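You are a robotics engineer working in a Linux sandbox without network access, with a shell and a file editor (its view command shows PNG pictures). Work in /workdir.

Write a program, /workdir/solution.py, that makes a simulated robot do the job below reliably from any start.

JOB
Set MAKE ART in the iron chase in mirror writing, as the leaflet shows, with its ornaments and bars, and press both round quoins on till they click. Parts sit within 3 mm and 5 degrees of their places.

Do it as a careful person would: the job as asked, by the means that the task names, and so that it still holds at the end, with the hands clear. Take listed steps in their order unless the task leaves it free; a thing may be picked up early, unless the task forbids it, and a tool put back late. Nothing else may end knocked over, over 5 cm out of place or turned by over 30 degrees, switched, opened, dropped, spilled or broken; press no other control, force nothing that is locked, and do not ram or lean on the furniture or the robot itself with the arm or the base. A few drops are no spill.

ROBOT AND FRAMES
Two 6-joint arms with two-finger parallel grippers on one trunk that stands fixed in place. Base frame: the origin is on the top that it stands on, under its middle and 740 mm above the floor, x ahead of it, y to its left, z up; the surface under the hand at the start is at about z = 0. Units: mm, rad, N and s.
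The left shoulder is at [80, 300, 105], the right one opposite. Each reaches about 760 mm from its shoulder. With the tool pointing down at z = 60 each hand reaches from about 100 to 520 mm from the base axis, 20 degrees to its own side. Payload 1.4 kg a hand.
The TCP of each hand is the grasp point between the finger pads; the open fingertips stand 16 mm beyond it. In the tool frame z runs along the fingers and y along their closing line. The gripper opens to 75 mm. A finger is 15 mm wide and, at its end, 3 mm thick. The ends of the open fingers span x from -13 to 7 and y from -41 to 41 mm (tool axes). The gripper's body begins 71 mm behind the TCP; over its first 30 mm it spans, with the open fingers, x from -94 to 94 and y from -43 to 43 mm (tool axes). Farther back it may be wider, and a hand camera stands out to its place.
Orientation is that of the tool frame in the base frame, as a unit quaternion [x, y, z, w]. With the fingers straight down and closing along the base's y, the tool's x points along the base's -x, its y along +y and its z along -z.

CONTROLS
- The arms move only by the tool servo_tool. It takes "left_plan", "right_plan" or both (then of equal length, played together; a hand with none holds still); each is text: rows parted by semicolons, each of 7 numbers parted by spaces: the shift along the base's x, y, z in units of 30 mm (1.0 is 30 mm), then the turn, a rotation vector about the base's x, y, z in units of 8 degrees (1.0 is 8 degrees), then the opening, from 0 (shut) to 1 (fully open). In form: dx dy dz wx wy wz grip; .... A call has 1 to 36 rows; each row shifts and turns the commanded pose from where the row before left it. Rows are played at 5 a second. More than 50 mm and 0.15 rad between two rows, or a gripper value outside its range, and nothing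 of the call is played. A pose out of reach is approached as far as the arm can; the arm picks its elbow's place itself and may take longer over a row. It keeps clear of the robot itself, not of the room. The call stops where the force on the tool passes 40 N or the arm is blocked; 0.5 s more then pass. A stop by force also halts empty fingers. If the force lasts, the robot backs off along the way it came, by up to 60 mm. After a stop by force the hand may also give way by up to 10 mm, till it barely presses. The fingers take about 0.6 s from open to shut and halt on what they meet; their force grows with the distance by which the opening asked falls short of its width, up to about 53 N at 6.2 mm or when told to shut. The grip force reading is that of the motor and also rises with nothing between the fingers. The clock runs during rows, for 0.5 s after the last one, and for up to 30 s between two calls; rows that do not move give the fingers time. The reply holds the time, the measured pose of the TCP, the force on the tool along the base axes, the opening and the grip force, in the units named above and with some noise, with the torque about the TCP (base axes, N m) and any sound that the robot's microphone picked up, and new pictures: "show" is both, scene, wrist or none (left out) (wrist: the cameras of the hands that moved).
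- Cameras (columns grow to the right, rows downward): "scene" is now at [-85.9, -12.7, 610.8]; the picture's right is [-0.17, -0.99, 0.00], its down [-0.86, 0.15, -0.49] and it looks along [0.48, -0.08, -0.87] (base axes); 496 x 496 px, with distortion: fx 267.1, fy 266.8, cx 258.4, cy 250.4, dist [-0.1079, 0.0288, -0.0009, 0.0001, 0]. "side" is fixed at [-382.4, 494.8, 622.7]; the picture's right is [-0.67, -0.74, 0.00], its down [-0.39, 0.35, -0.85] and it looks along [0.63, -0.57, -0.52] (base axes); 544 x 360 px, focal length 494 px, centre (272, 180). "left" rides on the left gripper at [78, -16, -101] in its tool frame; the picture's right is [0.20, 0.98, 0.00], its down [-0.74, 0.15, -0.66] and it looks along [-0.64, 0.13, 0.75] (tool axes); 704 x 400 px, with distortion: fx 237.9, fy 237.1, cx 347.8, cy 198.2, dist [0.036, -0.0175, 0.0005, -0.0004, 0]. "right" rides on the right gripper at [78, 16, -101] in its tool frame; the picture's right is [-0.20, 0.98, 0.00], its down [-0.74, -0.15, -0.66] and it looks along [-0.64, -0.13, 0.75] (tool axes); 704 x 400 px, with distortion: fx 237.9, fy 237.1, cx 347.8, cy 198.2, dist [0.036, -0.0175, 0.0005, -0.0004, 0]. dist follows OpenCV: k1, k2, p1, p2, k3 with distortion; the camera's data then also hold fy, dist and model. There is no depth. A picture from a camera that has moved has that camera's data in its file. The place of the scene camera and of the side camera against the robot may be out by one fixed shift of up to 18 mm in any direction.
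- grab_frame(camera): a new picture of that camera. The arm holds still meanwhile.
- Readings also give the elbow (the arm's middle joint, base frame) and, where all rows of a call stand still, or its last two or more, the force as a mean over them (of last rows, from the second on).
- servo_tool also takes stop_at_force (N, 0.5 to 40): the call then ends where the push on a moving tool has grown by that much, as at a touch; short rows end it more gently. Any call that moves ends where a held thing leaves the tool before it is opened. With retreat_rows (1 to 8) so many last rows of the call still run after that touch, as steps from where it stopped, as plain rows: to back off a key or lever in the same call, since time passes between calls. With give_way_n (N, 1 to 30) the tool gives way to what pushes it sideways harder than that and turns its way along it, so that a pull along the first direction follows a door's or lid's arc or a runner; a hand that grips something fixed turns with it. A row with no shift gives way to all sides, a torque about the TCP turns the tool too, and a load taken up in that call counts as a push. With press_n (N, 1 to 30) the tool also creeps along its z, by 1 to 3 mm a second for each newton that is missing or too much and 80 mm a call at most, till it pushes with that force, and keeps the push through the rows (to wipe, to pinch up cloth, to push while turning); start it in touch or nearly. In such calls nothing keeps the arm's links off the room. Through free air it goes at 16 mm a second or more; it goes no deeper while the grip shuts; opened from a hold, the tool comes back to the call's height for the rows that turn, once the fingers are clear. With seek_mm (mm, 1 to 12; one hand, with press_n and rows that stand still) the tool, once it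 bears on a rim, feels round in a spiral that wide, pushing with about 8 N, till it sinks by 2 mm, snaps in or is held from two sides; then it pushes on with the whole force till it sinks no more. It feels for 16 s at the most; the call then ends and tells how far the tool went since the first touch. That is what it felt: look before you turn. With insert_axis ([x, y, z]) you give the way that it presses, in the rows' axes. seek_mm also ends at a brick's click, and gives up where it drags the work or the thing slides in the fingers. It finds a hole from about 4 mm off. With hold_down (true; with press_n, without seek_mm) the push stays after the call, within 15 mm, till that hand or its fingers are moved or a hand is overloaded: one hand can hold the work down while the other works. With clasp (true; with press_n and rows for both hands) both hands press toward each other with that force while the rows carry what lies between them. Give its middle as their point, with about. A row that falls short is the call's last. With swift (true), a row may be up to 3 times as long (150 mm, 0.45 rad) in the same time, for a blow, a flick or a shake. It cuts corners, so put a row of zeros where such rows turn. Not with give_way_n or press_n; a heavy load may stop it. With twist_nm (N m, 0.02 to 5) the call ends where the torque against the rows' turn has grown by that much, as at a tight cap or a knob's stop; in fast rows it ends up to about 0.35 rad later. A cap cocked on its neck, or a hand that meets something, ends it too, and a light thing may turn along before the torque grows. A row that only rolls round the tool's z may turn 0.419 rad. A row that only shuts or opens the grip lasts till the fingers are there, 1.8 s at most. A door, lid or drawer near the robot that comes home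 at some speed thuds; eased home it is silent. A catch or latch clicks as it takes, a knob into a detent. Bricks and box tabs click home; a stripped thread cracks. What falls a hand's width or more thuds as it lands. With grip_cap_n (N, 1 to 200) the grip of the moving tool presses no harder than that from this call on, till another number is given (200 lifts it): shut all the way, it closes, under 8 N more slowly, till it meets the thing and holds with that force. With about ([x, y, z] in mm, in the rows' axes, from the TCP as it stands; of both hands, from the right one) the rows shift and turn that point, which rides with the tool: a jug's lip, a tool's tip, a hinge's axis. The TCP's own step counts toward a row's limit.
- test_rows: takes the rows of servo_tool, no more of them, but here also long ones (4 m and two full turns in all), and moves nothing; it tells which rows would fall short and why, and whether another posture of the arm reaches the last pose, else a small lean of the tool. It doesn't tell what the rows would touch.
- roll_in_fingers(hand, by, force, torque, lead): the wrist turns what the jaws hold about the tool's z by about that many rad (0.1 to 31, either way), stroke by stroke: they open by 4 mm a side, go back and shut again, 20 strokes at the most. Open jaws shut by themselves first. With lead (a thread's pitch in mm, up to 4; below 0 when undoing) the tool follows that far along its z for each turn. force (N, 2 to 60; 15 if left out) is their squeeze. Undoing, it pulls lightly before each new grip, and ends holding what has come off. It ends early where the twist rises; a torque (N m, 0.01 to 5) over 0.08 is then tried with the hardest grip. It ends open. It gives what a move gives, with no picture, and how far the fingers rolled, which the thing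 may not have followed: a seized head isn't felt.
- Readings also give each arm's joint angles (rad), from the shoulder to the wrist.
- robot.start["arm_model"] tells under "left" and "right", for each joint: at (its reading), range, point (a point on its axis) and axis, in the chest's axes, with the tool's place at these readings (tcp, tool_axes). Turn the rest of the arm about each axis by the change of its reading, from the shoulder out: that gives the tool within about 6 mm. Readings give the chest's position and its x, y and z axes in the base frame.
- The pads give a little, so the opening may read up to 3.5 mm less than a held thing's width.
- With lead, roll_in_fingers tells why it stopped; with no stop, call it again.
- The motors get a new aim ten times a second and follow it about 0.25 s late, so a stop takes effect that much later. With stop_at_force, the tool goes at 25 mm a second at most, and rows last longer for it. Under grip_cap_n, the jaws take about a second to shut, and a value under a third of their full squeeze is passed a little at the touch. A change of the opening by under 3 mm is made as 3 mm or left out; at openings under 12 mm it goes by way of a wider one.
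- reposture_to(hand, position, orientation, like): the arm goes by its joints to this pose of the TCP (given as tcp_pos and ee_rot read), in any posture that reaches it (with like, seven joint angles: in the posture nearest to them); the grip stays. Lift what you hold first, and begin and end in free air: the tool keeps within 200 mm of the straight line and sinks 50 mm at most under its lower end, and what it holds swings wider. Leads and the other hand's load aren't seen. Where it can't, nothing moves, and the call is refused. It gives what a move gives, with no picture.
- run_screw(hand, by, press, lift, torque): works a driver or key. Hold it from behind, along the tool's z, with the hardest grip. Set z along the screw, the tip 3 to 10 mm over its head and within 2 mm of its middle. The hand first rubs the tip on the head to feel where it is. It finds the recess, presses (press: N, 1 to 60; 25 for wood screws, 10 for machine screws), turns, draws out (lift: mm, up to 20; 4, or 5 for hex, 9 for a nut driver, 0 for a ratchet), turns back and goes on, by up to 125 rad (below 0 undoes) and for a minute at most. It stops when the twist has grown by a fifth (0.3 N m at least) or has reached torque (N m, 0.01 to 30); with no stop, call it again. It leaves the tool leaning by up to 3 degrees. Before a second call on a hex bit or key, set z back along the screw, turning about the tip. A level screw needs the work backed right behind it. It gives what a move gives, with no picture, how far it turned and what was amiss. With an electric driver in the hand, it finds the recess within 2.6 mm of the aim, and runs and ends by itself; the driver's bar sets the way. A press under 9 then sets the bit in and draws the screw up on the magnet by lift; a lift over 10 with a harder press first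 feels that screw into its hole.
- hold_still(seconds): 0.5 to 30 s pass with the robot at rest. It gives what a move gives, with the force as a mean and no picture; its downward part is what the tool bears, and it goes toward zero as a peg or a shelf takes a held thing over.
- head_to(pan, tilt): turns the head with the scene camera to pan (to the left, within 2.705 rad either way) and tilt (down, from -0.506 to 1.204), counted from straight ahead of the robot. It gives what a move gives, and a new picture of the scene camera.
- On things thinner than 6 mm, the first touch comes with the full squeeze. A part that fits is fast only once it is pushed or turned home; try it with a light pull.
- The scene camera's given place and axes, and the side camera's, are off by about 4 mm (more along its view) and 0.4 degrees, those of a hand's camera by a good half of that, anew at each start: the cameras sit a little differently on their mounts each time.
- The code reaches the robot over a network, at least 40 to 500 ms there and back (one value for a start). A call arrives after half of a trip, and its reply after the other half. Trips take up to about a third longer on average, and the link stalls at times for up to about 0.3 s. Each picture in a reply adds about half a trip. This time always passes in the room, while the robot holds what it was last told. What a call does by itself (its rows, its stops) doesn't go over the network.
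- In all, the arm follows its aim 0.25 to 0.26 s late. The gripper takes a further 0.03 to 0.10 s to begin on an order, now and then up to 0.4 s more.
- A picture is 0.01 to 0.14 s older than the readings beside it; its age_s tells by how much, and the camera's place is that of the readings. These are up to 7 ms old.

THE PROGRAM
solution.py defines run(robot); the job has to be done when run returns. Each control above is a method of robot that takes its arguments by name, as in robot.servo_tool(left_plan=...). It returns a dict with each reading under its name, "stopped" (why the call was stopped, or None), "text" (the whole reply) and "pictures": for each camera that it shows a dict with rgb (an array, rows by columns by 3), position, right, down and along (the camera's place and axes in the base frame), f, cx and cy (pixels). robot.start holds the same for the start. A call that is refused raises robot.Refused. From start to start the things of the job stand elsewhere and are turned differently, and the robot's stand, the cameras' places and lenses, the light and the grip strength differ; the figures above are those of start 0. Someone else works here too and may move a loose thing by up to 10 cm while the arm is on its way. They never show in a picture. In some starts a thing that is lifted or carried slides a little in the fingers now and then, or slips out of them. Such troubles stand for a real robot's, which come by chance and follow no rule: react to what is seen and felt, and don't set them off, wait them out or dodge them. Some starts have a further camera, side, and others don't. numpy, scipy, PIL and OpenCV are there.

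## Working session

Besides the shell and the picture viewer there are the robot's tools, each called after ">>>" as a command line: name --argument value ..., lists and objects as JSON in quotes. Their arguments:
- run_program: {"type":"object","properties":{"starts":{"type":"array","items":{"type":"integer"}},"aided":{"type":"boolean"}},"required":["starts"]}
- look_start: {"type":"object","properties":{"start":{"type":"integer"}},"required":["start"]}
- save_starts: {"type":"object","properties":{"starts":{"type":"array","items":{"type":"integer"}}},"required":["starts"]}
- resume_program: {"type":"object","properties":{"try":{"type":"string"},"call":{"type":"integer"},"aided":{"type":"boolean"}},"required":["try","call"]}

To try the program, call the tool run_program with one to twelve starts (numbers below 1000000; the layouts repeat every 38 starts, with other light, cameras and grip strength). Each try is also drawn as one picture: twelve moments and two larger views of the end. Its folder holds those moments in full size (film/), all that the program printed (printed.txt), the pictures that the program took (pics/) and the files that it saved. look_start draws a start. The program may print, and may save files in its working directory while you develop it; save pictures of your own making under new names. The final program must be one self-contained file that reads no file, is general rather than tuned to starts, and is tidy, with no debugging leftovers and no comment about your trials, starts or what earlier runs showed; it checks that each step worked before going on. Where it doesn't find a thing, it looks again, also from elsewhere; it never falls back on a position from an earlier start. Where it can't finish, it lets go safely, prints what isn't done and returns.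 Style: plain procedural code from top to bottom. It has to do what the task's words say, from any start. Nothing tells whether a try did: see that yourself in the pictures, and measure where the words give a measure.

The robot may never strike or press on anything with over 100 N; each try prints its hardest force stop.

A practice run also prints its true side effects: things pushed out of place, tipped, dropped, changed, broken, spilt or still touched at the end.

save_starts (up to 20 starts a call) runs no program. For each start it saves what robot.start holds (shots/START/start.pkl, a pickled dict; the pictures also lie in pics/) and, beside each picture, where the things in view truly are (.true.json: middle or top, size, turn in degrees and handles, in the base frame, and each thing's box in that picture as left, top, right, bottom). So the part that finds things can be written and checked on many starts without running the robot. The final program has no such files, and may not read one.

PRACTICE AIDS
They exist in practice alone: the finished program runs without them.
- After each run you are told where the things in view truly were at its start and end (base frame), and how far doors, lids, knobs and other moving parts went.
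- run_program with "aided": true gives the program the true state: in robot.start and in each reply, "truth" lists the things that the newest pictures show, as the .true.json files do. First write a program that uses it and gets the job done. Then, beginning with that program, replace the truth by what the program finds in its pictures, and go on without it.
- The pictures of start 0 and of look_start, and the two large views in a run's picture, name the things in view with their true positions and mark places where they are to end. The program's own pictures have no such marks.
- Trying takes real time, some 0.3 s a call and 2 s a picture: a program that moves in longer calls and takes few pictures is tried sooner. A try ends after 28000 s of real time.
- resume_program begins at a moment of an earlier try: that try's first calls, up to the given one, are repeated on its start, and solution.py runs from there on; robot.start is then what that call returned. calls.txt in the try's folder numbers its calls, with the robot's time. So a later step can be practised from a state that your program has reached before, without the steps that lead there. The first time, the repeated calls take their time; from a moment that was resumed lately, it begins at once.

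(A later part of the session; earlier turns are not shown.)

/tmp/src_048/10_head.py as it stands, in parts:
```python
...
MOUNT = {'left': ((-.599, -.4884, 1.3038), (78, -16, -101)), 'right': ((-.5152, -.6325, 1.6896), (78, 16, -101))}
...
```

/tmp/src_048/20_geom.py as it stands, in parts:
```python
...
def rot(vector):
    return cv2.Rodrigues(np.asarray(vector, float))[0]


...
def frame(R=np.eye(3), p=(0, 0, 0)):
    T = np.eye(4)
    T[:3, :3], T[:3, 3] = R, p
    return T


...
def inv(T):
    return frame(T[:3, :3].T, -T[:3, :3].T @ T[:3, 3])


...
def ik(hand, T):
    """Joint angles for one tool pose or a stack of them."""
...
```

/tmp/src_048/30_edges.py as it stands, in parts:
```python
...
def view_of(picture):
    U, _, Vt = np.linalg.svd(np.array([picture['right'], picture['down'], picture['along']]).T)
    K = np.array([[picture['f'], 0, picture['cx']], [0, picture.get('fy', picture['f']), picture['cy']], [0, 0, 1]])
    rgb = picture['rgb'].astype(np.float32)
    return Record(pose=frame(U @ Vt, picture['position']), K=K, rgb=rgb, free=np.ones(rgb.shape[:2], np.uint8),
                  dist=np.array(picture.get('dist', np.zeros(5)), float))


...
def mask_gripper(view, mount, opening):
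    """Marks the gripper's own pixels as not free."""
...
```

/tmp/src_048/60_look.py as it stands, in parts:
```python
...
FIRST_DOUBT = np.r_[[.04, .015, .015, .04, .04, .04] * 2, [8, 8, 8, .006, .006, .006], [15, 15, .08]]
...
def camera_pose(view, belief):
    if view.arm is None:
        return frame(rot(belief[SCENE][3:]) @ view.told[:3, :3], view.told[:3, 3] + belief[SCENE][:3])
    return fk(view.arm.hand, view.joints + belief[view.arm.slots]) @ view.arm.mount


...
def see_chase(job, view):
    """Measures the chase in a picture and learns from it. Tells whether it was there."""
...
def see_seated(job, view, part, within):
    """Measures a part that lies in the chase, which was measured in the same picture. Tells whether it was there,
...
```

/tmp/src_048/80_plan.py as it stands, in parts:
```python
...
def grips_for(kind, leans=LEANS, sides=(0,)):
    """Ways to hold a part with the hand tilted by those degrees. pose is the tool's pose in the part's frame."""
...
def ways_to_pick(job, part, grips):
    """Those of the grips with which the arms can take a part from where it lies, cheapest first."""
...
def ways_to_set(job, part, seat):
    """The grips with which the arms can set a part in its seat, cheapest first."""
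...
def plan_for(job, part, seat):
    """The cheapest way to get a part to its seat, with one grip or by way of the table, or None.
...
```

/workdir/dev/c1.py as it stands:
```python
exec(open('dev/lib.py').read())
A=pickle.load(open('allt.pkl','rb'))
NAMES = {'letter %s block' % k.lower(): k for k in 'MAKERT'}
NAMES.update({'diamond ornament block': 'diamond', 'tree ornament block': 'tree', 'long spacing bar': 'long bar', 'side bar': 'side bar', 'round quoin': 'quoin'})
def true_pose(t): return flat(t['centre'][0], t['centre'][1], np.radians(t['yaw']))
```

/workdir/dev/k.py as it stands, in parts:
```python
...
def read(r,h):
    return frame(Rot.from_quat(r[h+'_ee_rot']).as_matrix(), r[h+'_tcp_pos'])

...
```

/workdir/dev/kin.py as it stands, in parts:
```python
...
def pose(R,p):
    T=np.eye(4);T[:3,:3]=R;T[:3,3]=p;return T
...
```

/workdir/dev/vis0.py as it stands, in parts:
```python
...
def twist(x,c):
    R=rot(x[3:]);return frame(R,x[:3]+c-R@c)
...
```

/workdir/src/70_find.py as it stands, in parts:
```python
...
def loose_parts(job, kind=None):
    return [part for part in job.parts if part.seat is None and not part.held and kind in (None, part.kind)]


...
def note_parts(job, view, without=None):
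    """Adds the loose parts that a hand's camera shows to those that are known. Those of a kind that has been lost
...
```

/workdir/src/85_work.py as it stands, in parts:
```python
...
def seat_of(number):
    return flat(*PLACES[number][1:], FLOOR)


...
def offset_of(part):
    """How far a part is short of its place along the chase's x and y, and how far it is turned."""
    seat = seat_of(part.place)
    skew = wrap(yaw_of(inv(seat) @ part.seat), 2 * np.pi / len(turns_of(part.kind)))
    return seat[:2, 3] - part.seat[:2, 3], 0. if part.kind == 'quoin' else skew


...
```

View /workdir/v/a.png

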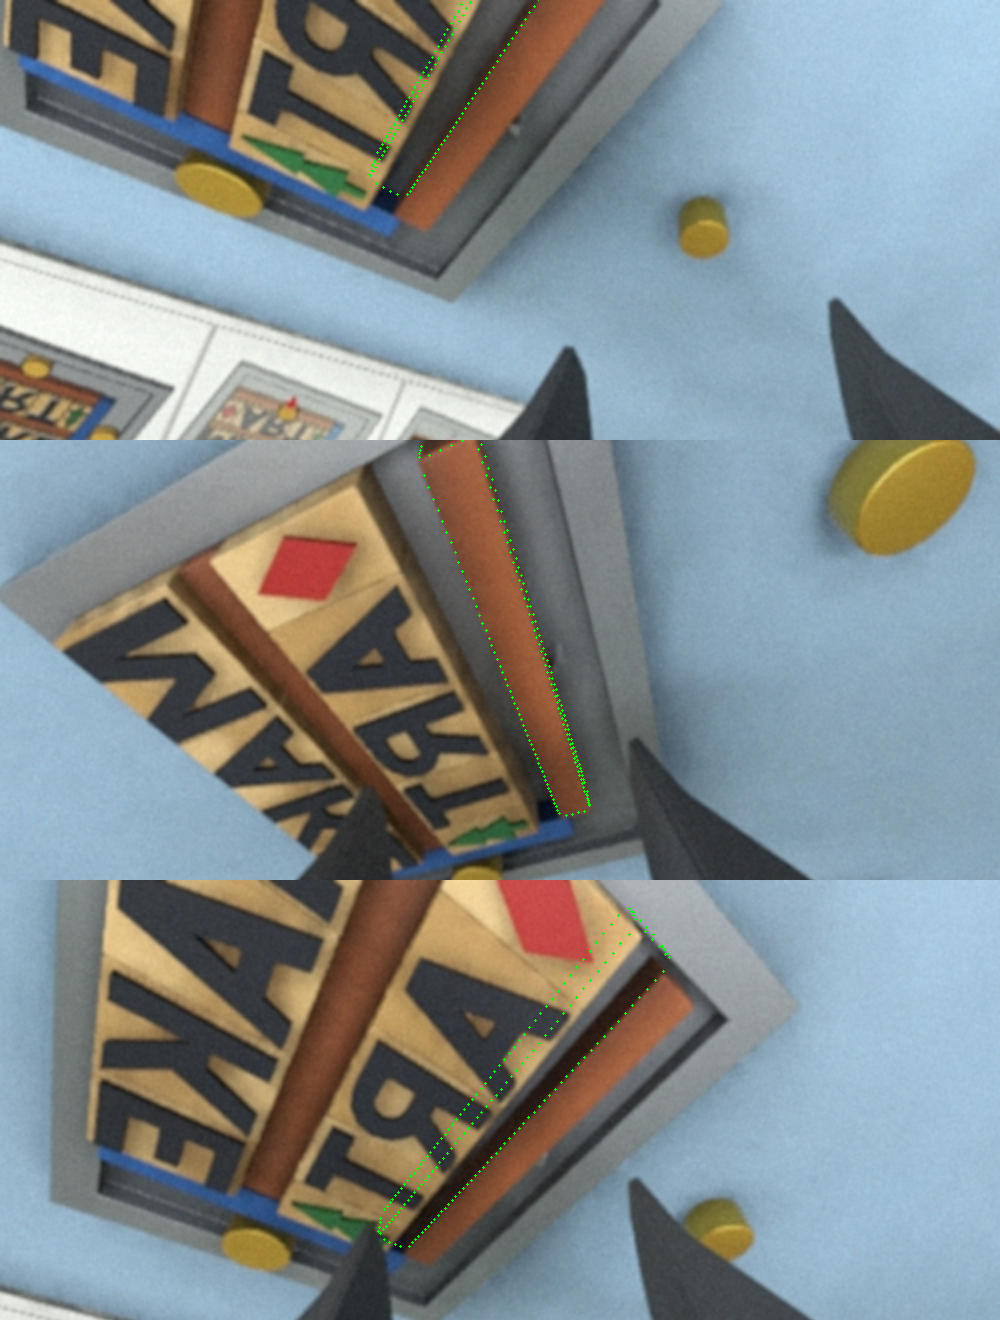

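```bash
cd /workdir && cat src/20_geom.py | sed -n 1,124p; cat dev/ed.py; sed -n 60,332p src/70_find.py
```

```text
# ---------------------------------------------------------------- geometry

def rot(vector):
    return cv2.Rodrigues(np.asarray(vector, float))[0]


def turn_of(R):
    return Rotation.from_matrix(R).as_rotvec()


def frame(R=np.eye(3), p=(0, 0, 0)):
    T = np.eye(4)
    T[:3, :3], T[:3, 3] = R, p
    return T


def shift(x, y, z):
    return frame(p=(x, y, z))


def flat(x, y, yaw, z=0.):
    return frame(rot([0, 0, yaw]), (x, y, z))


def inv(T):
    return frame(T[:3, :3].T, -T[:3, :3].T @ T[:3, 3])


def apply(T, points):
    return np.asarray(points, float) @ T[:3, :3].T + T[:3, 3]


def nudged(T, twist):
    return T @ frame(rot(twist[3:]), twist[:3])


def twist_between(A, B):
    D = inv(A) @ B
    return np.r_[D[:3, 3], turn_of(D[:3, :3])]


def yaw_of(T):
    return np.arctan2(T[1, 0] - T[0, 1], T[0, 0] + T[1, 1])


def levelled(T, z=0.):
    return flat(T[0, 3], T[1, 3], yaw_of(T), z)


def wrap(angle, period=2 * np.pi):
    return (angle + period / 2) % period - period / 2


def tool(p, yaw, lean=0., side=0.):
    """A tool pose with the fingers down; lean swings them away from the camera, side along their closing line."""
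    return frame(rot([0, 0, yaw]) @ rot([0, -lean, 0]) @ rot([side, 0, 0]) @ DOWN, p)


def chain(hand, q):
    """The tool pose at joint angles q, with a point on each joint's axis and that axis."""
    G, points, axes = frame(p=BASE[hand]), [], []
    for at, axis, angle in zip(JOINT_AT, JOINT_AXIS, q):
        points.append(apply(G, at))
        axes.append(G[:3, :3] @ axis)
        R = rot(axis * angle)
        G = G @ frame(R, at - R @ at)
    return G @ frame(DOWN, (221, 0, 83.7)), np.array(points), np.array(axes)


def fk(hand, q):
    return chain(hand, q)[0]


def ik(hand, T):
    """Joint angles for one tool pose or a stack of them."""
    wrist = T[..., :3, :3] @ WRIST_AT + T[..., :3, 3] - BASE[hand]
    yaw = np.arctan2(wrist[..., 1], wrist[..., 0])
    R, c, s = T[..., :3, :3] @ DOWN, np.cos(yaw)[..., None], np.sin(yaw)[..., None]
    ahead, across = c * R[..., 0, :] + s * R[..., 1, :], c * R[..., 1, :] - s * R[..., 0, :]
    side = -np.arcsin(np.clip(across[..., 2], -1, 1))
    pitch = np.arctan2(ahead[..., 2], R[..., 2, 2])
    roll = np.arctan2(across[..., 0], across[..., 1])
    r = np.hypot(wrist[..., 0], wrist[..., 1]) - 20 + 74 * np.sin(pitch)
    z = wrist[..., 2] + 74 * np.cos(pitch)
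    upper, fore = 264., np.hypot(245, 60)
    bend = np.arccos(np.clip((r * r + z * z - upper ** 2 - fore ** 2) / (2 * upper * fore), -1, 1))
    shoulder = np.arctan2(r, z) - np.arctan2(fore * np.sin(bend), upper + fore * np.cos(bend))
    elbow = bend - np.arctan2(245, 60)
    return np.stack([yaw, shoulder, elbow, pitch - shoulder - elbow, side, roll], -1)


def joint_room(q):
    return np.minimum(q - JOINT_LOW, JOINT_HIGH - q).min(-1)


def box(pose, low, high):
    return inv(pose), np.array(low, float), np.array(high, float)


def part_box(kind, pose):
    x, y, z = SIZE[kind]
    return box(pose, (-x / 2, -y / 2, 0), (x / 2, y / 2, z))


def chase_boxes(pose):
    (ox, oy), (ix, iy) = OUTER, INNER
    return [box(pose, (-ox, iy, 0), (ox, oy, WALL_TOP)), box(pose, (-ox, -oy, 0), (ox, -iy, WALL_TOP)),
            box(pose, (ix, -oy, 0), (ox, oy, WALL_TOP)), box(pose, (-ox, -oy, 0), (-ix, oy, WALL_TOP)),
            box(pose, (-ox, -oy, 0), (ox, oy, FLOOR))]


def hidden(eye, points, boxes):
    """Which points have one of the boxes between them and the eye."""
    out = np.zeros(len(points), bool)
    for into, low, high in boxes:
        start = apply(into, eye)
        way = apply(into, points) - start
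        way[np.abs(way) < 1e-9] = 1e-9
        a, b = (low + .15 - start) / way, (high - .15 - start) / way
        enter, leave = np.minimum(a, b).max(1), np.maximum(a, b).min(1)
        out |= (enter < leave) & (enter < .999) & (leave > 0)
    return out


def sub(path, old, new, count=1):
    s=open(path).read(); assert old in s, (path, old); open(path,'w').write(s.replace(old,new,count))
def between(path, a, b, new):
    s=open(path).read(); i=s.index(a); j=s.index(b,i) if b else len(s); open(path,'w').write(s[:i]+new+s[j:])
    around = outline(corners(OUTER[0] + 14, OUTER[1] + 14, 4), 22)[:, :3]
    middle = outline(corners(45, 35, FLOOR), 40)[:, :3]
    place, score = search_flat(
        lambda poses: shown_share(views, poses, rim, 'iron') + shown_share(views, poses, around, 'table')
        - shown_share(views, poses, np.vstack([rim, middle]), 'table'), (50, -500, 0), (600, 500, np.pi))
    trace('say', job, 'chase found', place, score)  #D
    place[2] = job.belief[CHASE][2] + wrap(place[2] - job.belief[CHASE][2], np.pi)
    job.belief[CHASE], job.chase = place, flat(*place)
    job.doubt[CHASE], job.doubt[:, CHASE] = 0, 0
    job.doubt[CHASE, CHASE] = np.diag(FIRST_DOUBT[CHASE] ** 2)
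    return score > .9 and any([see_chase(job, view) for view in views])


def pin_signs(view, chase):
    """How much more the view shows pins where this pose of the chase has them than where a half turn has."""
    signs = []
    for pose in (chase, chase @ flat(0, 0, np.pi)):
        for (x, y), along in zip(PINS, ((0, 1, 0), (1, 0, 0))):
            points = np.array([[(x, y, z) + step * np.array(along) for z in (6, 9, 12, 15, 17)]
                               for step in np.arange(-14, 15, 2)])
            shade, seen = colour_at(view, apply(pose, points), 'relief', 'seen')
            shade = np.log(shade + .05)
            bump = np.abs(shade[4:-4] - (shade[:-8] + shade[8:]) / 2).mean(1)
            signs.append(bump[1:-1].max() if seen.min() > .99 else np.nan)
    return np.nansum(np.subtract(signs[:2], signs[2:]))


def find_leaflet(job, views):
    """Finds the leaflet, and notes it, the wall behind it and the strip with the tins as things in the way."""
    def sheet(x, y, step):
        return apply(LEAFLET, outline(corners(x, y, 0), step)[:, :3] + (0, 156, 0))

    edge, within, around = sheet(205, 151, 30), sheet(120, 70, 40), sheet(218, 164, 30)
    before = line((-200, -14, 0), (200, -14, 0), 25)[:, :3]
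    place, score = search_flat(
        lambda poses: shown_share(views, poses, np.vstack([edge, within]), 'paper')
        - shown_share(views, poses, around, 'paper') - shown_share(views, poses, edge, 'table')
        + .4 * shown_share(views, poses, before, 'table'),
        (200, -600, -2.7), (800, 600, -.45))
    trace('say', job, 'leaflet found', place, score)  #D
    if score < .55:
        return False
    pose = flat(*place)
    job.furniture = [box(pose @ LEAFLET, (-218, -10, -200), (218, 320, 6)),
                     box(pose, (-2000, 205, 0), (2000, 900, 900))]
    job.tins = [box(pose, (-2000, 50, 0), (2000, 185, 58))]
    return True


def block_templates():
    """Each block's face at each turn, on a grid of 1.5 mm: kinds and turns, the face, and its bare wood."""
    grid = np.stack(np.meshgrid(*[np.arange(-19, 20) * 1.5] * 2, indexing='ij'), -1)
    names, faces, woods = [], [], []
    for kind, glyph in SOFT_GLYPHS.items():
        for yaw in np.arange(48) * np.pi / 24:
            local = grid @ rot([0, 0, yaw])[:2, :2]
            names.append((kind, yaw))
            faces.append((np.abs(local) < np.array(SIZE[kind][:2]) / 2 - .3).all(-1).ravel())
            woods.append(1 - sample(glyph, (local + 30) * 5).ravel())
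    return names, np.array(faces, np.float32), np.array(woods, np.float32)


TEMPLATES = block_templates()


def read_block(view, near):
    """The kind, pose and merit of the block that fits best about a point of its underside."""
    names, faces, woods = TEMPLATES
    grid = np.stack(np.meshgrid(*[np.arange(-33, 34) * 1.5] * 2, 22., indexing='ij'), -1)[:, :, 0] + near
    relief, table, seen, red, green = [
        np.lib.stride_tricks.sliding_window_view(image, (39, 39)).reshape(29 * 29, -1)
        for image in colour_at(view, grid, 'relief', 'table', 'seen', 'diamond', 'tree')]
    weights = faces / faces.sum(1, keepdims=True)
    pattern = woods - (weights * woods).sum(1, keepdims=True)
    pattern /= np.sqrt((weights * pattern ** 2).sum(1, keepdims=True))
    spread = np.sqrt(np.maximum(relief ** 2 @ weights.T - (relief @ weights.T) ** 2, .01))
    merit = relief @ (weights * pattern).T / spread - (table + 3 * (1 - seen)) @ weights.T
    for kind, colour in (('diamond', red), ('tree', green)):
        wanted = np.array([name[0] == kind for name in names])
        shown = np.minimum(colour @ weights.T / .08, 1)
        merit -= .3 * np.abs(shown - wanted)
    at, which = np.unravel_index(merit.argmax(), merit.shape)
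    x, y = near[:2] + 1.5 * (np.array(divmod(at, 29)) - 14)
    return names[which][0], flat(x, y, names[which][1], near[2]), merit.max()


def ground_under(view):
    """A grid of 3 mm on the table round a hand's camera, and how aslant the camera sees each of its points."""
    grid = np.stack(np.meshgrid(*[np.arange(-110, 111) * 3.] * 2, 0., indexing='ij'), -1)[:, :, 0]
    return grid + (*view.pose[:2, 3], 0), np.linalg.norm(grid, axis=2) / view.pose[2, 3]


def sightings(view):
    """The kind, rough pose and merit of each quoin, bar and upright block that a hand's camera shows well."""
    grid, slant = ground_under(view)
    steep = slant < 1.6
    wood = cv2.GaussianBlur(colour_at(view, grid + (0, 0, 16), 'block')[0], (0, 0), 4)
    peaks = (wood > .15) & (wood == cv2.dilate(wood, np.ones((9, 9)))) & steep & (cv2.blur(wood, (41, 41)) < .45)
    found = [read_block(view, near) for near in grid[peaks]]
    for kind in ('long bar', 'side bar', 'quoin'):
        mask = (colour_at(view, grid + (0, 0, .65 * SIZE[kind][2]), kind)[0] > .5).astype(np.uint8)
        count, labels = cv2.connectedComponents(cv2.morphologyEx(mask, cv2.MORPH_CLOSE, TOUCH))
        for blob in (labels == k for k in range(1, count) if steep[labels == k].mean() > .5):
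            points, flank = grid[blob], SIZE[kind][2] * slant[blob].mean()
            _, sizes, axes = np.linalg.svd(points[:, :2] - points[:, :2].mean(0), full_matrices=False)
            length, width = np.resize(sizes, 2) * np.sqrt(12 / len(points))
            if -17 < length - SIZE[kind][0] < max(17, 8 + flank) and 8 < width < max(36, 22 + flank):
                found.append((kind, flat(*points[:, :2].mean(0), np.arctan2(*axes[0, ::-1])), .8))
    return sorted((sighting for sighting in found if sighting[2] > .67), key=lambda sighting: -sighting[2])


def new_part(kind, pose):
    """seat is its pose in the chase once it lies there, and place the number of its place in the form."""
    return Record(kind=kind, pose=pose, seat=None, place=None, held=False, relayed=False, flipped=False,
                  done=False, merit=0., pushes=[])


def loose_parts(job, kind=None):
    return [part for part in job.parts if part.seat is None and not part.held and kind in (None, part.kind)]


def note_ground(job, view):
    job.bare |= colour_at(view, GROUND, 'table')[0] > .9


def table_top(job):
    """Which points of the ground lie on the table."""
    bare = cv2.morphologyEx(job.bare.astype(np.uint8), cv2.MORPH_OPEN, np.ones((5, 5), np.uint8))
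    return cv2.fillConvexPoly(np.zeros_like(bare), cv2.convexHull(cv2.findNonZero(bare)), 1) > 0


def likeliest_lie(job, view, kind, near):
    """The block or quoin, whichever way up, that best explains a patch of colour about a point; or None.
    That can only be told from well above."""
    slant, best, found = (.95, 0., None) if kind == 'quoin' else (1.2, 1.08, None)
    if np.linalg.norm(view.pose[:2, 3] - near[:2]) > slant * view.pose[2, 3]:
        return None
    middle, level = np.array([0, 0, SIZE[kind][2] / 2]), level_at(job, view.arm, near)
    colour, third = ('quoin', (0, 0, 0)) if kind == 'quoin' else ('block', (0, np.pi / 2, 0))
    rims = part_balls(kind, np.eye(4))[::2, :3] - middle
    for turn in ((np.pi, 0, 0), (np.pi / 2, 0, 0), third):
        lie = grounded(kind, rot(turn), (0, 0, level))
        inner, outer = [apply(lie, middle + rims * (1 + by / np.array(SIZE[kind]))) for by in (-5, 7)]
        place, score = search_flat(
            lambda poses: shown_share([view], poses, inner, colour) - .6 * shown_share([view], poses, outer, colour),
            (*near[:2] - 22, 0), (*near[:2] + 22, 2 * np.pi))
        for yaw in np.arange(12 if kind == 'quoin' and abs(lie[2, 2]) < .7 else 1) * np.pi / 6:
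            part = new_part(kind, flat(*place) @ flat(0, 0, yaw) @ lie)
            share = see_loose(job, view, part, 3.)
            trace('say', job, 'lie', kind, turn, score, share)  #D
            if share and share + score / 2 > best:
                best, found = share + score / 2, part
    return found


def note_toppled(job, view, kind):
    """Adds a block that a hand's camera shows on its side or upside down: a small patch of wood in full view."""
    grid, slant = ground_under(view)
    grid = grid + (0, 0, 12)
    known = [part_box(part.kind, pose_of(job, part)) for part in job.parts if not part.held] + job.furniture
    unknown = (distances(grid, known) > 4) & ~hidden(view.pose[:3, 3], grid.reshape(-1, 3), known).reshape(slant.shape)
    wood, seen = colour_at(view, grid, 'block', 'seen')
    patch = cv2.GaussianBlur(wood * unknown, (0, 0), 4)
    peaks = (patch > .25) & (patch == cv2.dilate(patch, np.ones((13, 13)))) & (slant < 1.3)
    for near in grid[peaks & (cv2.blur(patch, (41, 41)) < .23) & (cv2.blur(seen, (19, 19)) > .93)][:4]:
        part = likeliest_lie(job, view, kind, near)
        if part is not None and distances(middle_of(kind, part.pose), known) > 5:
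            return job.parts.append(part)


def note_parts(job, view, without=None):
    """Adds the loose parts that a hand's camera shows to those that are known. Those of a kind that has been lost
    may lie any way up."""
    note_ground(job, view)
    for kind, pose, merit in sightings(view):
        known = job.parts
        twins = [part for part in known
                 if not part.held and np.linalg.norm(middle_of(part.kind, pose_of(job, part))[:2] - pose[:2, 3]) < 22]
        # A glyph that is read from above outweighs the guess that a block has toppled there.
        rivals = [part for part in twins if not (toppled(part) and {kind, part.kind} <= set(GLYPHS))]
        settled = any(part is without or part.seat is not None or toppled(part)
                      or part.merit >= merit and part.kind != kind for part in rivals)
        if settled or hidden(view.pose[:3, 3], pose[None, :3, 3], job.furniture)[0]:
            continue
        job.parts = [other for other in known if not any(other is twin for twin in twins)]
        if kind == 'quoin' and kind in job.lost_kinds:
            seen = likeliest_lie(job, view, kind, pose[:3, 3])
        else:
            guesses = [new_part(kind, pose @ flat(0, 0, turn)) for turn in ((0, np.pi) if kind in GLYPHS else (0,))]
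            seen = next((guess for guess in guesses if see_loose(job, view, guess, 4.)), None)
        if seen is None:
            job.parts = known
            continue
        part = next((rival for rival in rivals if rival.kind == kind), seen)
        turn = min(turns_of(kind), key=lambda turn: abs(yaw_of(inv(part.pose) @ seen.pose @ turn)))
        part.pose, part.merit = seen.pose @ turn, max(merit, part.merit)
        job.parts.append(part)
    for kind in job.lost_kinds.intersection(lacking(job), GLYPHS):
        note_toppled(job, view, kind)


def scene_views(job, pans):
    return [scene_view(job, job.robot.head_to(pan=float(pan), tilt=1.1)) for pan in pans]


def survey(job, found):
    """Takes pictures with the scene camera, in more and more directions, till found(job, views) holds."""
    pan = job.robot.start['head pan, tilt'][0]
    for pans in ((pan,), (pan + .35, pan - .35), (.7, 0, -.7)):
        views = scene_views(job, pans)
        if found(job, views):
            return views
    raise GiveUp('the scene camera does not show the chase or the leaflet')


def find_chase_again(job):
    for arm in job.arms.values():
        park(job, arm)
    survey(job, find_chase)
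    job.chase_lost = False


def calibrate(job, hand):
    """Looks at the chase from several sides, which shows the offsets of the arm's joints. Gives the good views."""
    sights = []
    for x, y, height, turn in ((0, 0, 150, 0), (0, 0, 90, 1.1), (0, 0, 90, -1.1), (-60, 0, 70, 0), (0, 60, 120, .5),
                               (0, -60, 70, -.5), (40, 0, 130, 0), (-40, 40, 160, -.8), (-40, -40, 160, .8)):
        view = look_at(job, use(job, hand), job.chase[:3, 3] + (x, y, 0), height=height, turn=turn)
        if view is not None and see_chase(job, view):
            sights.append((view, job.chase))
        elif view is not None:
            find_chase_again(job)
        if len(sights) == 5:
            break
    return sights


def lacking(job):
    """The kinds of which fewer parts are known than the form needs."""
    kinds = [place[0] for place in PLACES]
    return [kind for kind in SIZE if sum(part.kind == kind for part in job.parts) < kinds.count(kind)]


def search_table(job, turn):
    """Looks for the parts that are lacking: first where the scene camera shows colour, then where it shows nothing.
    turn is the side from which the hands look."""
    for arm in job.arms.values():
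        park(job, arm)
    job.bare[:] = False
    interest = np.ones(job.bare.shape, np.float32)
    for view in scene_views(job, (.7, -.7, 0)):
        note_ground(job, view)
        coloured = sum(colour_at(view, GROUND + (0, 0, 12), 'block', 'long bar', 'side bar', 'quoin'))
        behind = hidden(view.pose[:3, 3], GROUND.reshape(-1, 3), job.furniture).reshape(coloured.shape)
        interest = np.maximum(interest, 300 * coloured * ~behind * (cv2.blur(coloured, (11, 11)) < .4))
    nearness = {hand: np.linalg.norm(GROUND[..., :2] - BASE[hand][:2], axis=2) for hand in HANDS}
    interest *= table_top(job) & (np.minimum(*nearness.values()) < 680) & (GROUND[..., 0] > -50)
    for _ in range(40):
        interest[job.bare & (interest <= 1) | (distances(GROUND + (0, 0, 8), obstacles(job)) < 16)] = 0
        dense = cv2.GaussianBlur(interest, (0, 0), 3.5)
        if not lacking(job) or dense.max() < .12:
            return
        cell = np.unravel_index(np.argmax(dense * (1 + 3 * (nearness[job.hand] < 420))), dense.shape)
        point = GROUND[cell]
        for hand in sorted(HANDS, key=lambda hand: nearness[hand][cell] - 60 * (hand == job.hand)):
            if look_pose(job, job.arms[hand], point, turn=turn) is not None:
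                view = look_at(job, use(job, hand), point, turn=turn)
                if view is not None:
                    note_parts(job, view)
                    break
        interest[np.linalg.norm(GROUND - point, axis=2) < 50] = 0
```

```bash
cd /workdir && cat runs/048_start2042/printed.txt | cut -c1-150 | uniq -c | head -40
```

```text
      1 Trying again: the quoin does not go onto its pin
      1 Trying again: the quoin was laid aside and has to be read anew
     23 Trying again: found no way to take the quoin
      1 Stopped: too many setbacks
      1 Not done: the quoin of place 14
```

```bash
cd /workdir && ls runs/048_start2042/pics | grep png | sort -n | awk -F_ '$1>925' | tr '\n' ' ' | cut -c1-1500; echo; awk '$1>=940 && $1<=1010' runs/048_start2042/calls.txt | awk '{printf "%s:%s:%s ", $1,$2,substr($4,1,2)}'; tail -3 runs/048_start2042/calls.txt; cat dev/sheet.py; cat dev/u7.py | head -30
```

```text
926_right.png 929_right.png 931_right.png 933_right.png 936_right.png 941_right.png 944_right.png 949_right.png 952_right.png 956_right.png 964_right.png 966_right.png 968_right.png 970_right.png 973_right.png 977_scene.png 978_scene.png 979_scene.png 983_left.png 986_left.png 989_left.png 992_left.png 995_left.png 998_left.png 1001_left.png 1004_left.png 1007_left.png 1011_left.png 1014_left.png 1017_left.png 1020_left.png 1023_left.png 1026_left.png 1029_left.png 1032_left.png 1035_left.png 1038_left.png 1041_left.png 1045_left.png 1048_left.png 

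940:1533.3:se 941:1534.0:se 942:1539.5:se 943:1541.3:se 944:1542.0:se 945:1547.8:se 946:1549.6:se 947:1550.3:se 948:1555.8:se 949:1557.6:se 950:1558.4:se 951:1564.0:se 952:1565.8:se 953:1566.6:se 954:1572.2:se 955:1574.0:se 956:1574.7:se 957:1580.5:se 958:1582.2:se 959:1583.0:se 960:1588.5:se 961:1590.3:se 962:1591.0:se 963:1596.2:se 964:1598.0:se 965:1598.8:se 966:1604.2:se 967:1606.0:se 968:1606.8:se 969:1612.3:se 970:1614.1:se 971:1614.8:se 972:1620.5:se 973:1622.3:se 974:1623.0:se 975:1628.5:se 976:1630.3:se 977:1631.1:se 978:1636.4:se 979:1638.2:se 980:1639.0:se 981:1644.5:se 982:1646.3:se 983:1647.1:se 984:1651.1:te 985:1651.1:te 986:1654.9:se 984 1651.1 s test_rows
985 1651.1 s test_rows
986 1654.9 s servo_tool
import sys,glob,os,cv2,numpy as np
run=sys.argv[1]; F=sorted([f for f in glob.glob(f'/workdir/runs/{run}/pics/*.png')],key=lambda f:int(os.path.basename(f).split('_')[0]))
a,b,st=map(int,sys.argv[2:5]); crop=list(map(int,sys.argv[5].split(','))) if len(sys.argv)>5 else None
s=float(sys.argv[6]) if len(sys.argv)>6 else .5; cols=int(sys.argv[7]) if len(sys.argv)>7 else 4
G=[f for f in F if a<=int(os.path.basename(f).split('_')[0])<=b and 'scene' not in f and 'side' not in f][::st]
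ims=[]
for f in G:
    im=cv2.imread(f)
    if crop: im=im[crop[1]:crop[3],crop[0]:crop[2]]
    im=cv2.resize(im,None,fx=s,fy=s,interpolation=cv2.INTER_CUBIC if s>1 else cv2.INTER_AREA)
    ims.append(cv2.putText(im,os.path.basename(f)[:-4],(3,14),0,.5,(0,0,255),1))
while len(ims)%cols: ims.append(ims[0]*0)
cv2.imwrite('/workdir/v/a.png',np.vstack([np.hstack(ims[i:i+cols]) for i in range(0,len(ims),cols)])); print(len(G))
exec(open('/workdir/dev/c1.py').read())
files=sorted(glob.glob('runs/04[2-6]_*/top_*.pkl'))[int(sys.argv[1])::2]
ok=bad=miss=0
for f in files:
    kind,pose,view,jv,truth=pickle.load(open(f,'rb'))
    job=Record(**jv); job.lost_kinds={kind,'quoin'}
    if hasattr(view,'colours'): del view.colours
    for p in job.parts: p.flipped=False
    job.parts=[p for p in job.parts if p.kind!='quoin' and np.linalg.norm(p.pose[:2,3]-pose[:2,3])>5]
    old=list(job.parts); t0=time.time()
    note_parts(job,view)
    new=[p for p in job.parts if not any(p is o for o in old) and p.kind in (kind,'quoin')]
    out=[]
    for p in new:
        m=middle_of(p.kind,p.pose)
        T=[t for t in truth if NAMES.get(t['name'])==p.kind]
        t=min(T,key=lambda t:np.linalg.norm(t['centre'][:2]-m[:2]),default=None)
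        if t is None: out.append('%s?'%p.kind); continue
        good=abs(np.cos(np.radians(t['tilt']))-p.pose[2,2])<.5 and np.linalg.norm(t['centre'][:2]-m[:2])<30
        ok+=good;bad+=not good
        if not good: out.append('%s up %.1f true tilt %s d %.0f slant %.2f'%(p.kind,p.pose[2,2],t['tilt'],np.linalg.norm(t['centre'][:2]-m[:2]),np.linalg.norm(view.pose[:3,3]-m)/view.pose[2,3]))
    if not any(np.linalg.norm(middle_of(p.kind,p.pose)[:2]-middle_of(kind,pose)[:2])<30 for p in new): miss+=1; out.append('MISS %s %.0f'%(kind,pose[2,2]))
    if out: print(f,out,'%.1fs'%(time.time()-t0),flush=True)
print(len(files),'ok',ok,'bad',bad,'miss',miss)
```

```bash
cd /workdir && python3 dev/sheet.py 048_start2042 925 1000 1 0,0,704,400 .5 4
```

```text
21
```

View /workdir/v/a.png

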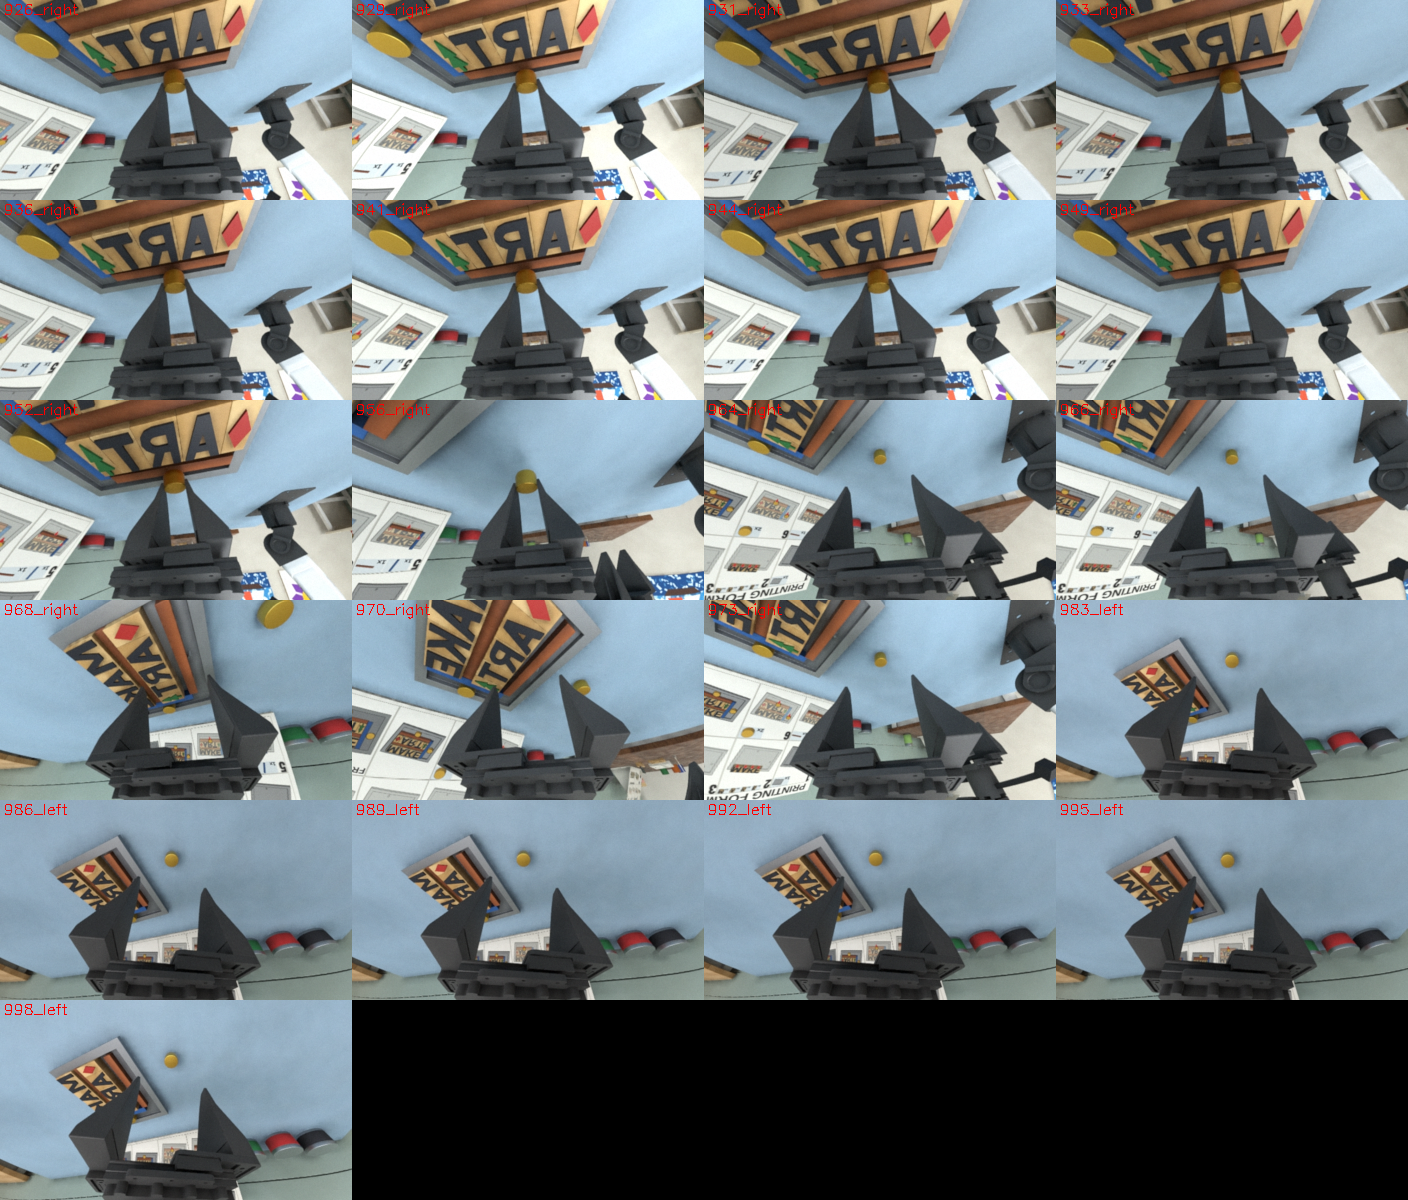

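```bash
cd /workdir && cat dev/c1.py | head -20; cat > dev/w6.py <<'EOF'
exec(open('/workdir/dev/c1.py').read())
def trace(what,job,*a):
    if what=='fit' and a[1]!='quoin': print('   fit',a[1],'%.2f'%a[2].share,a[2].count,a[2].expected,a[2].twist[:3])
    if what=='say': print('  ',*a)
st=sorted(glob.glob('runs/049_start2042/state_*.pkl'))[-1]
def get(job,k,hand):
    j=json.load(open(f'runs/048_start2042/pics/{k}_{hand}.json')); j['rgb']=cv2.imread(f'runs/048_start2042/pics/{k}_{hand}.png')[:,:,::-1]
    view=view_of(j); arm=view.arm=job.arms[hand]
    told=view.pose@inv(frame(rot(MOUNT[hand][0]),MOUNT[hand][1]))
    view.joints=ik(hand,told); view.pose=camera_pose(view,job.belief); mask_gripper(view,arm.mount,75)
    return view
job=Record(**pickle.load(open(st,'rb')))
job.parts=[p for p in job.parts if p.place is not None and p.place!=13]
job.doubt=job.doubt+np.diag(FIRST_DOUBT**2)*.05
part=next(p for p in job.parts if p.place==10)
for k,within in ((966,2.5),(968,4),(970,6),(973,6)):
    view=get(job,k,'right'); print(k,see_chase(job,view)); print(see_seated(job,view,part,within),offset_of(part))
view=get(job,986,'left'); print(see_chase(job,view)); job.lost_kinds={'quoin'}
note_parts(job,view)
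for p in loose_parts(job):
    print(p.kind,p.pose); t0=time.time()
    print(len(ways_to_pick(job,p,grips_for('quoin'))), len(ways_to_set(job,p,seat_of(13))))
    plan=plan_for(job,p,seat_of(13)); print(plan and (plan.arm.hand,plan.cost,plan.spot), time.time()-t0)
EOF
python3 dev/w6.py
```

```text
exec(open('dev/lib.py').read())
A=pickle.load(open('allt.pkl','rb'))
NAMES = {'letter %s block' % k.lower(): k for k in 'MAKERT'}
NAMES.update({'diamond ornament block': 'diamond', 'tree ornament block': 'tree', 'long spacing bar': 'long bar', 'side bar': 'side bar', 'round quoin': 'quoin'})
def true_pose(t): return flat(t['centre'][0], t['centre'][1], np.radians(t['yaw']))
   fit chase 1.00 211 211 [-2.33 -1.88  0.52]
966 True
   OVERHANG long bar 11 0.9347826086956522
   fit long bar 1.00 42 42 [-1.26  2.05  0.01]
True (array([-9.74, -2.05]), np.float64(-0.023575530190337535))
   fit chase 0.90 159 177 [ 0.1   1.56 -0.44]
968 True
   fit long bar 0.00 0 0 [0. 0. 0.]
None (array([-9.74, -2.05]), np.float64(-0.023575530190337535))
   fit chase 0.93 231 249 [ 1.39 -1.02  0.68]
970 True
   OVERHANG long bar 30 0.0
   fit long bar 0.00 0 0 [0. 0. 0.]
None (array([-9.74, -2.05]), np.float64(-0.023575530190337535))
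   fit chase 1.00 216 216 [ 0.03 -0.86  0.1 ]
973 True
   fit long bar 0.98 44 45 [ 1.13 -0.1  -0.  ]
True (array([-10.86,  -1.92]), np.float64(-0.02583430782766749))
   fit chase 0.93 258 278 [-0.44 -0.51 -1.77]
True
   bore 0.0376637
   lie quoin (3.141592653589793, 0, 0) 0.764917 0
   lie quoin (1.5707963267948966, 0, 0) 0.83879393 0
   lie quoin (1.5707963267948966, 0, 0) 0.83879393 0
   lie quoin (1.5707963267948966, 0, 0) 0.83879393 0
   lie quoin (1.5707963267948966, 0, 0) 0.83879393 0
   lie quoin (1.5707963267948966, 0, 0) 0.83879393 0
   lie quoin (1.5707963267948966, 0, 0) 0.83879393 0
   lie quoin (1.5707963267948966, 0, 0) 0.83879393 0
   lie quoin (1.5707963267948966, 0, 0) 0.83879393 0
   lie quoin (1.5707963267948966, 0, 0) 0.83879393 0
   lie quoin (1.5707963267948966, 0, 0) 0.83879393 0
   lie quoin (1.5707963267948966, 0, 0) 0.83879393 0
   lie quoin (1.5707963267948966, 0, 0) 0.83879393 0.5974025974025974
   bore 0.046537876
   lie quoin (0, 0, 0) 0.764917 1.0
quoin [[ -0.82   0.57   0.   305.69]
 [ -0.57  -0.82  -0.   164.18]
 [  0.    -0.     1.    -2.84]
 [  0.     0.     0.     1.  ]]
118 576
('left', np.float64(0.3), None) 4.100911855697632
```

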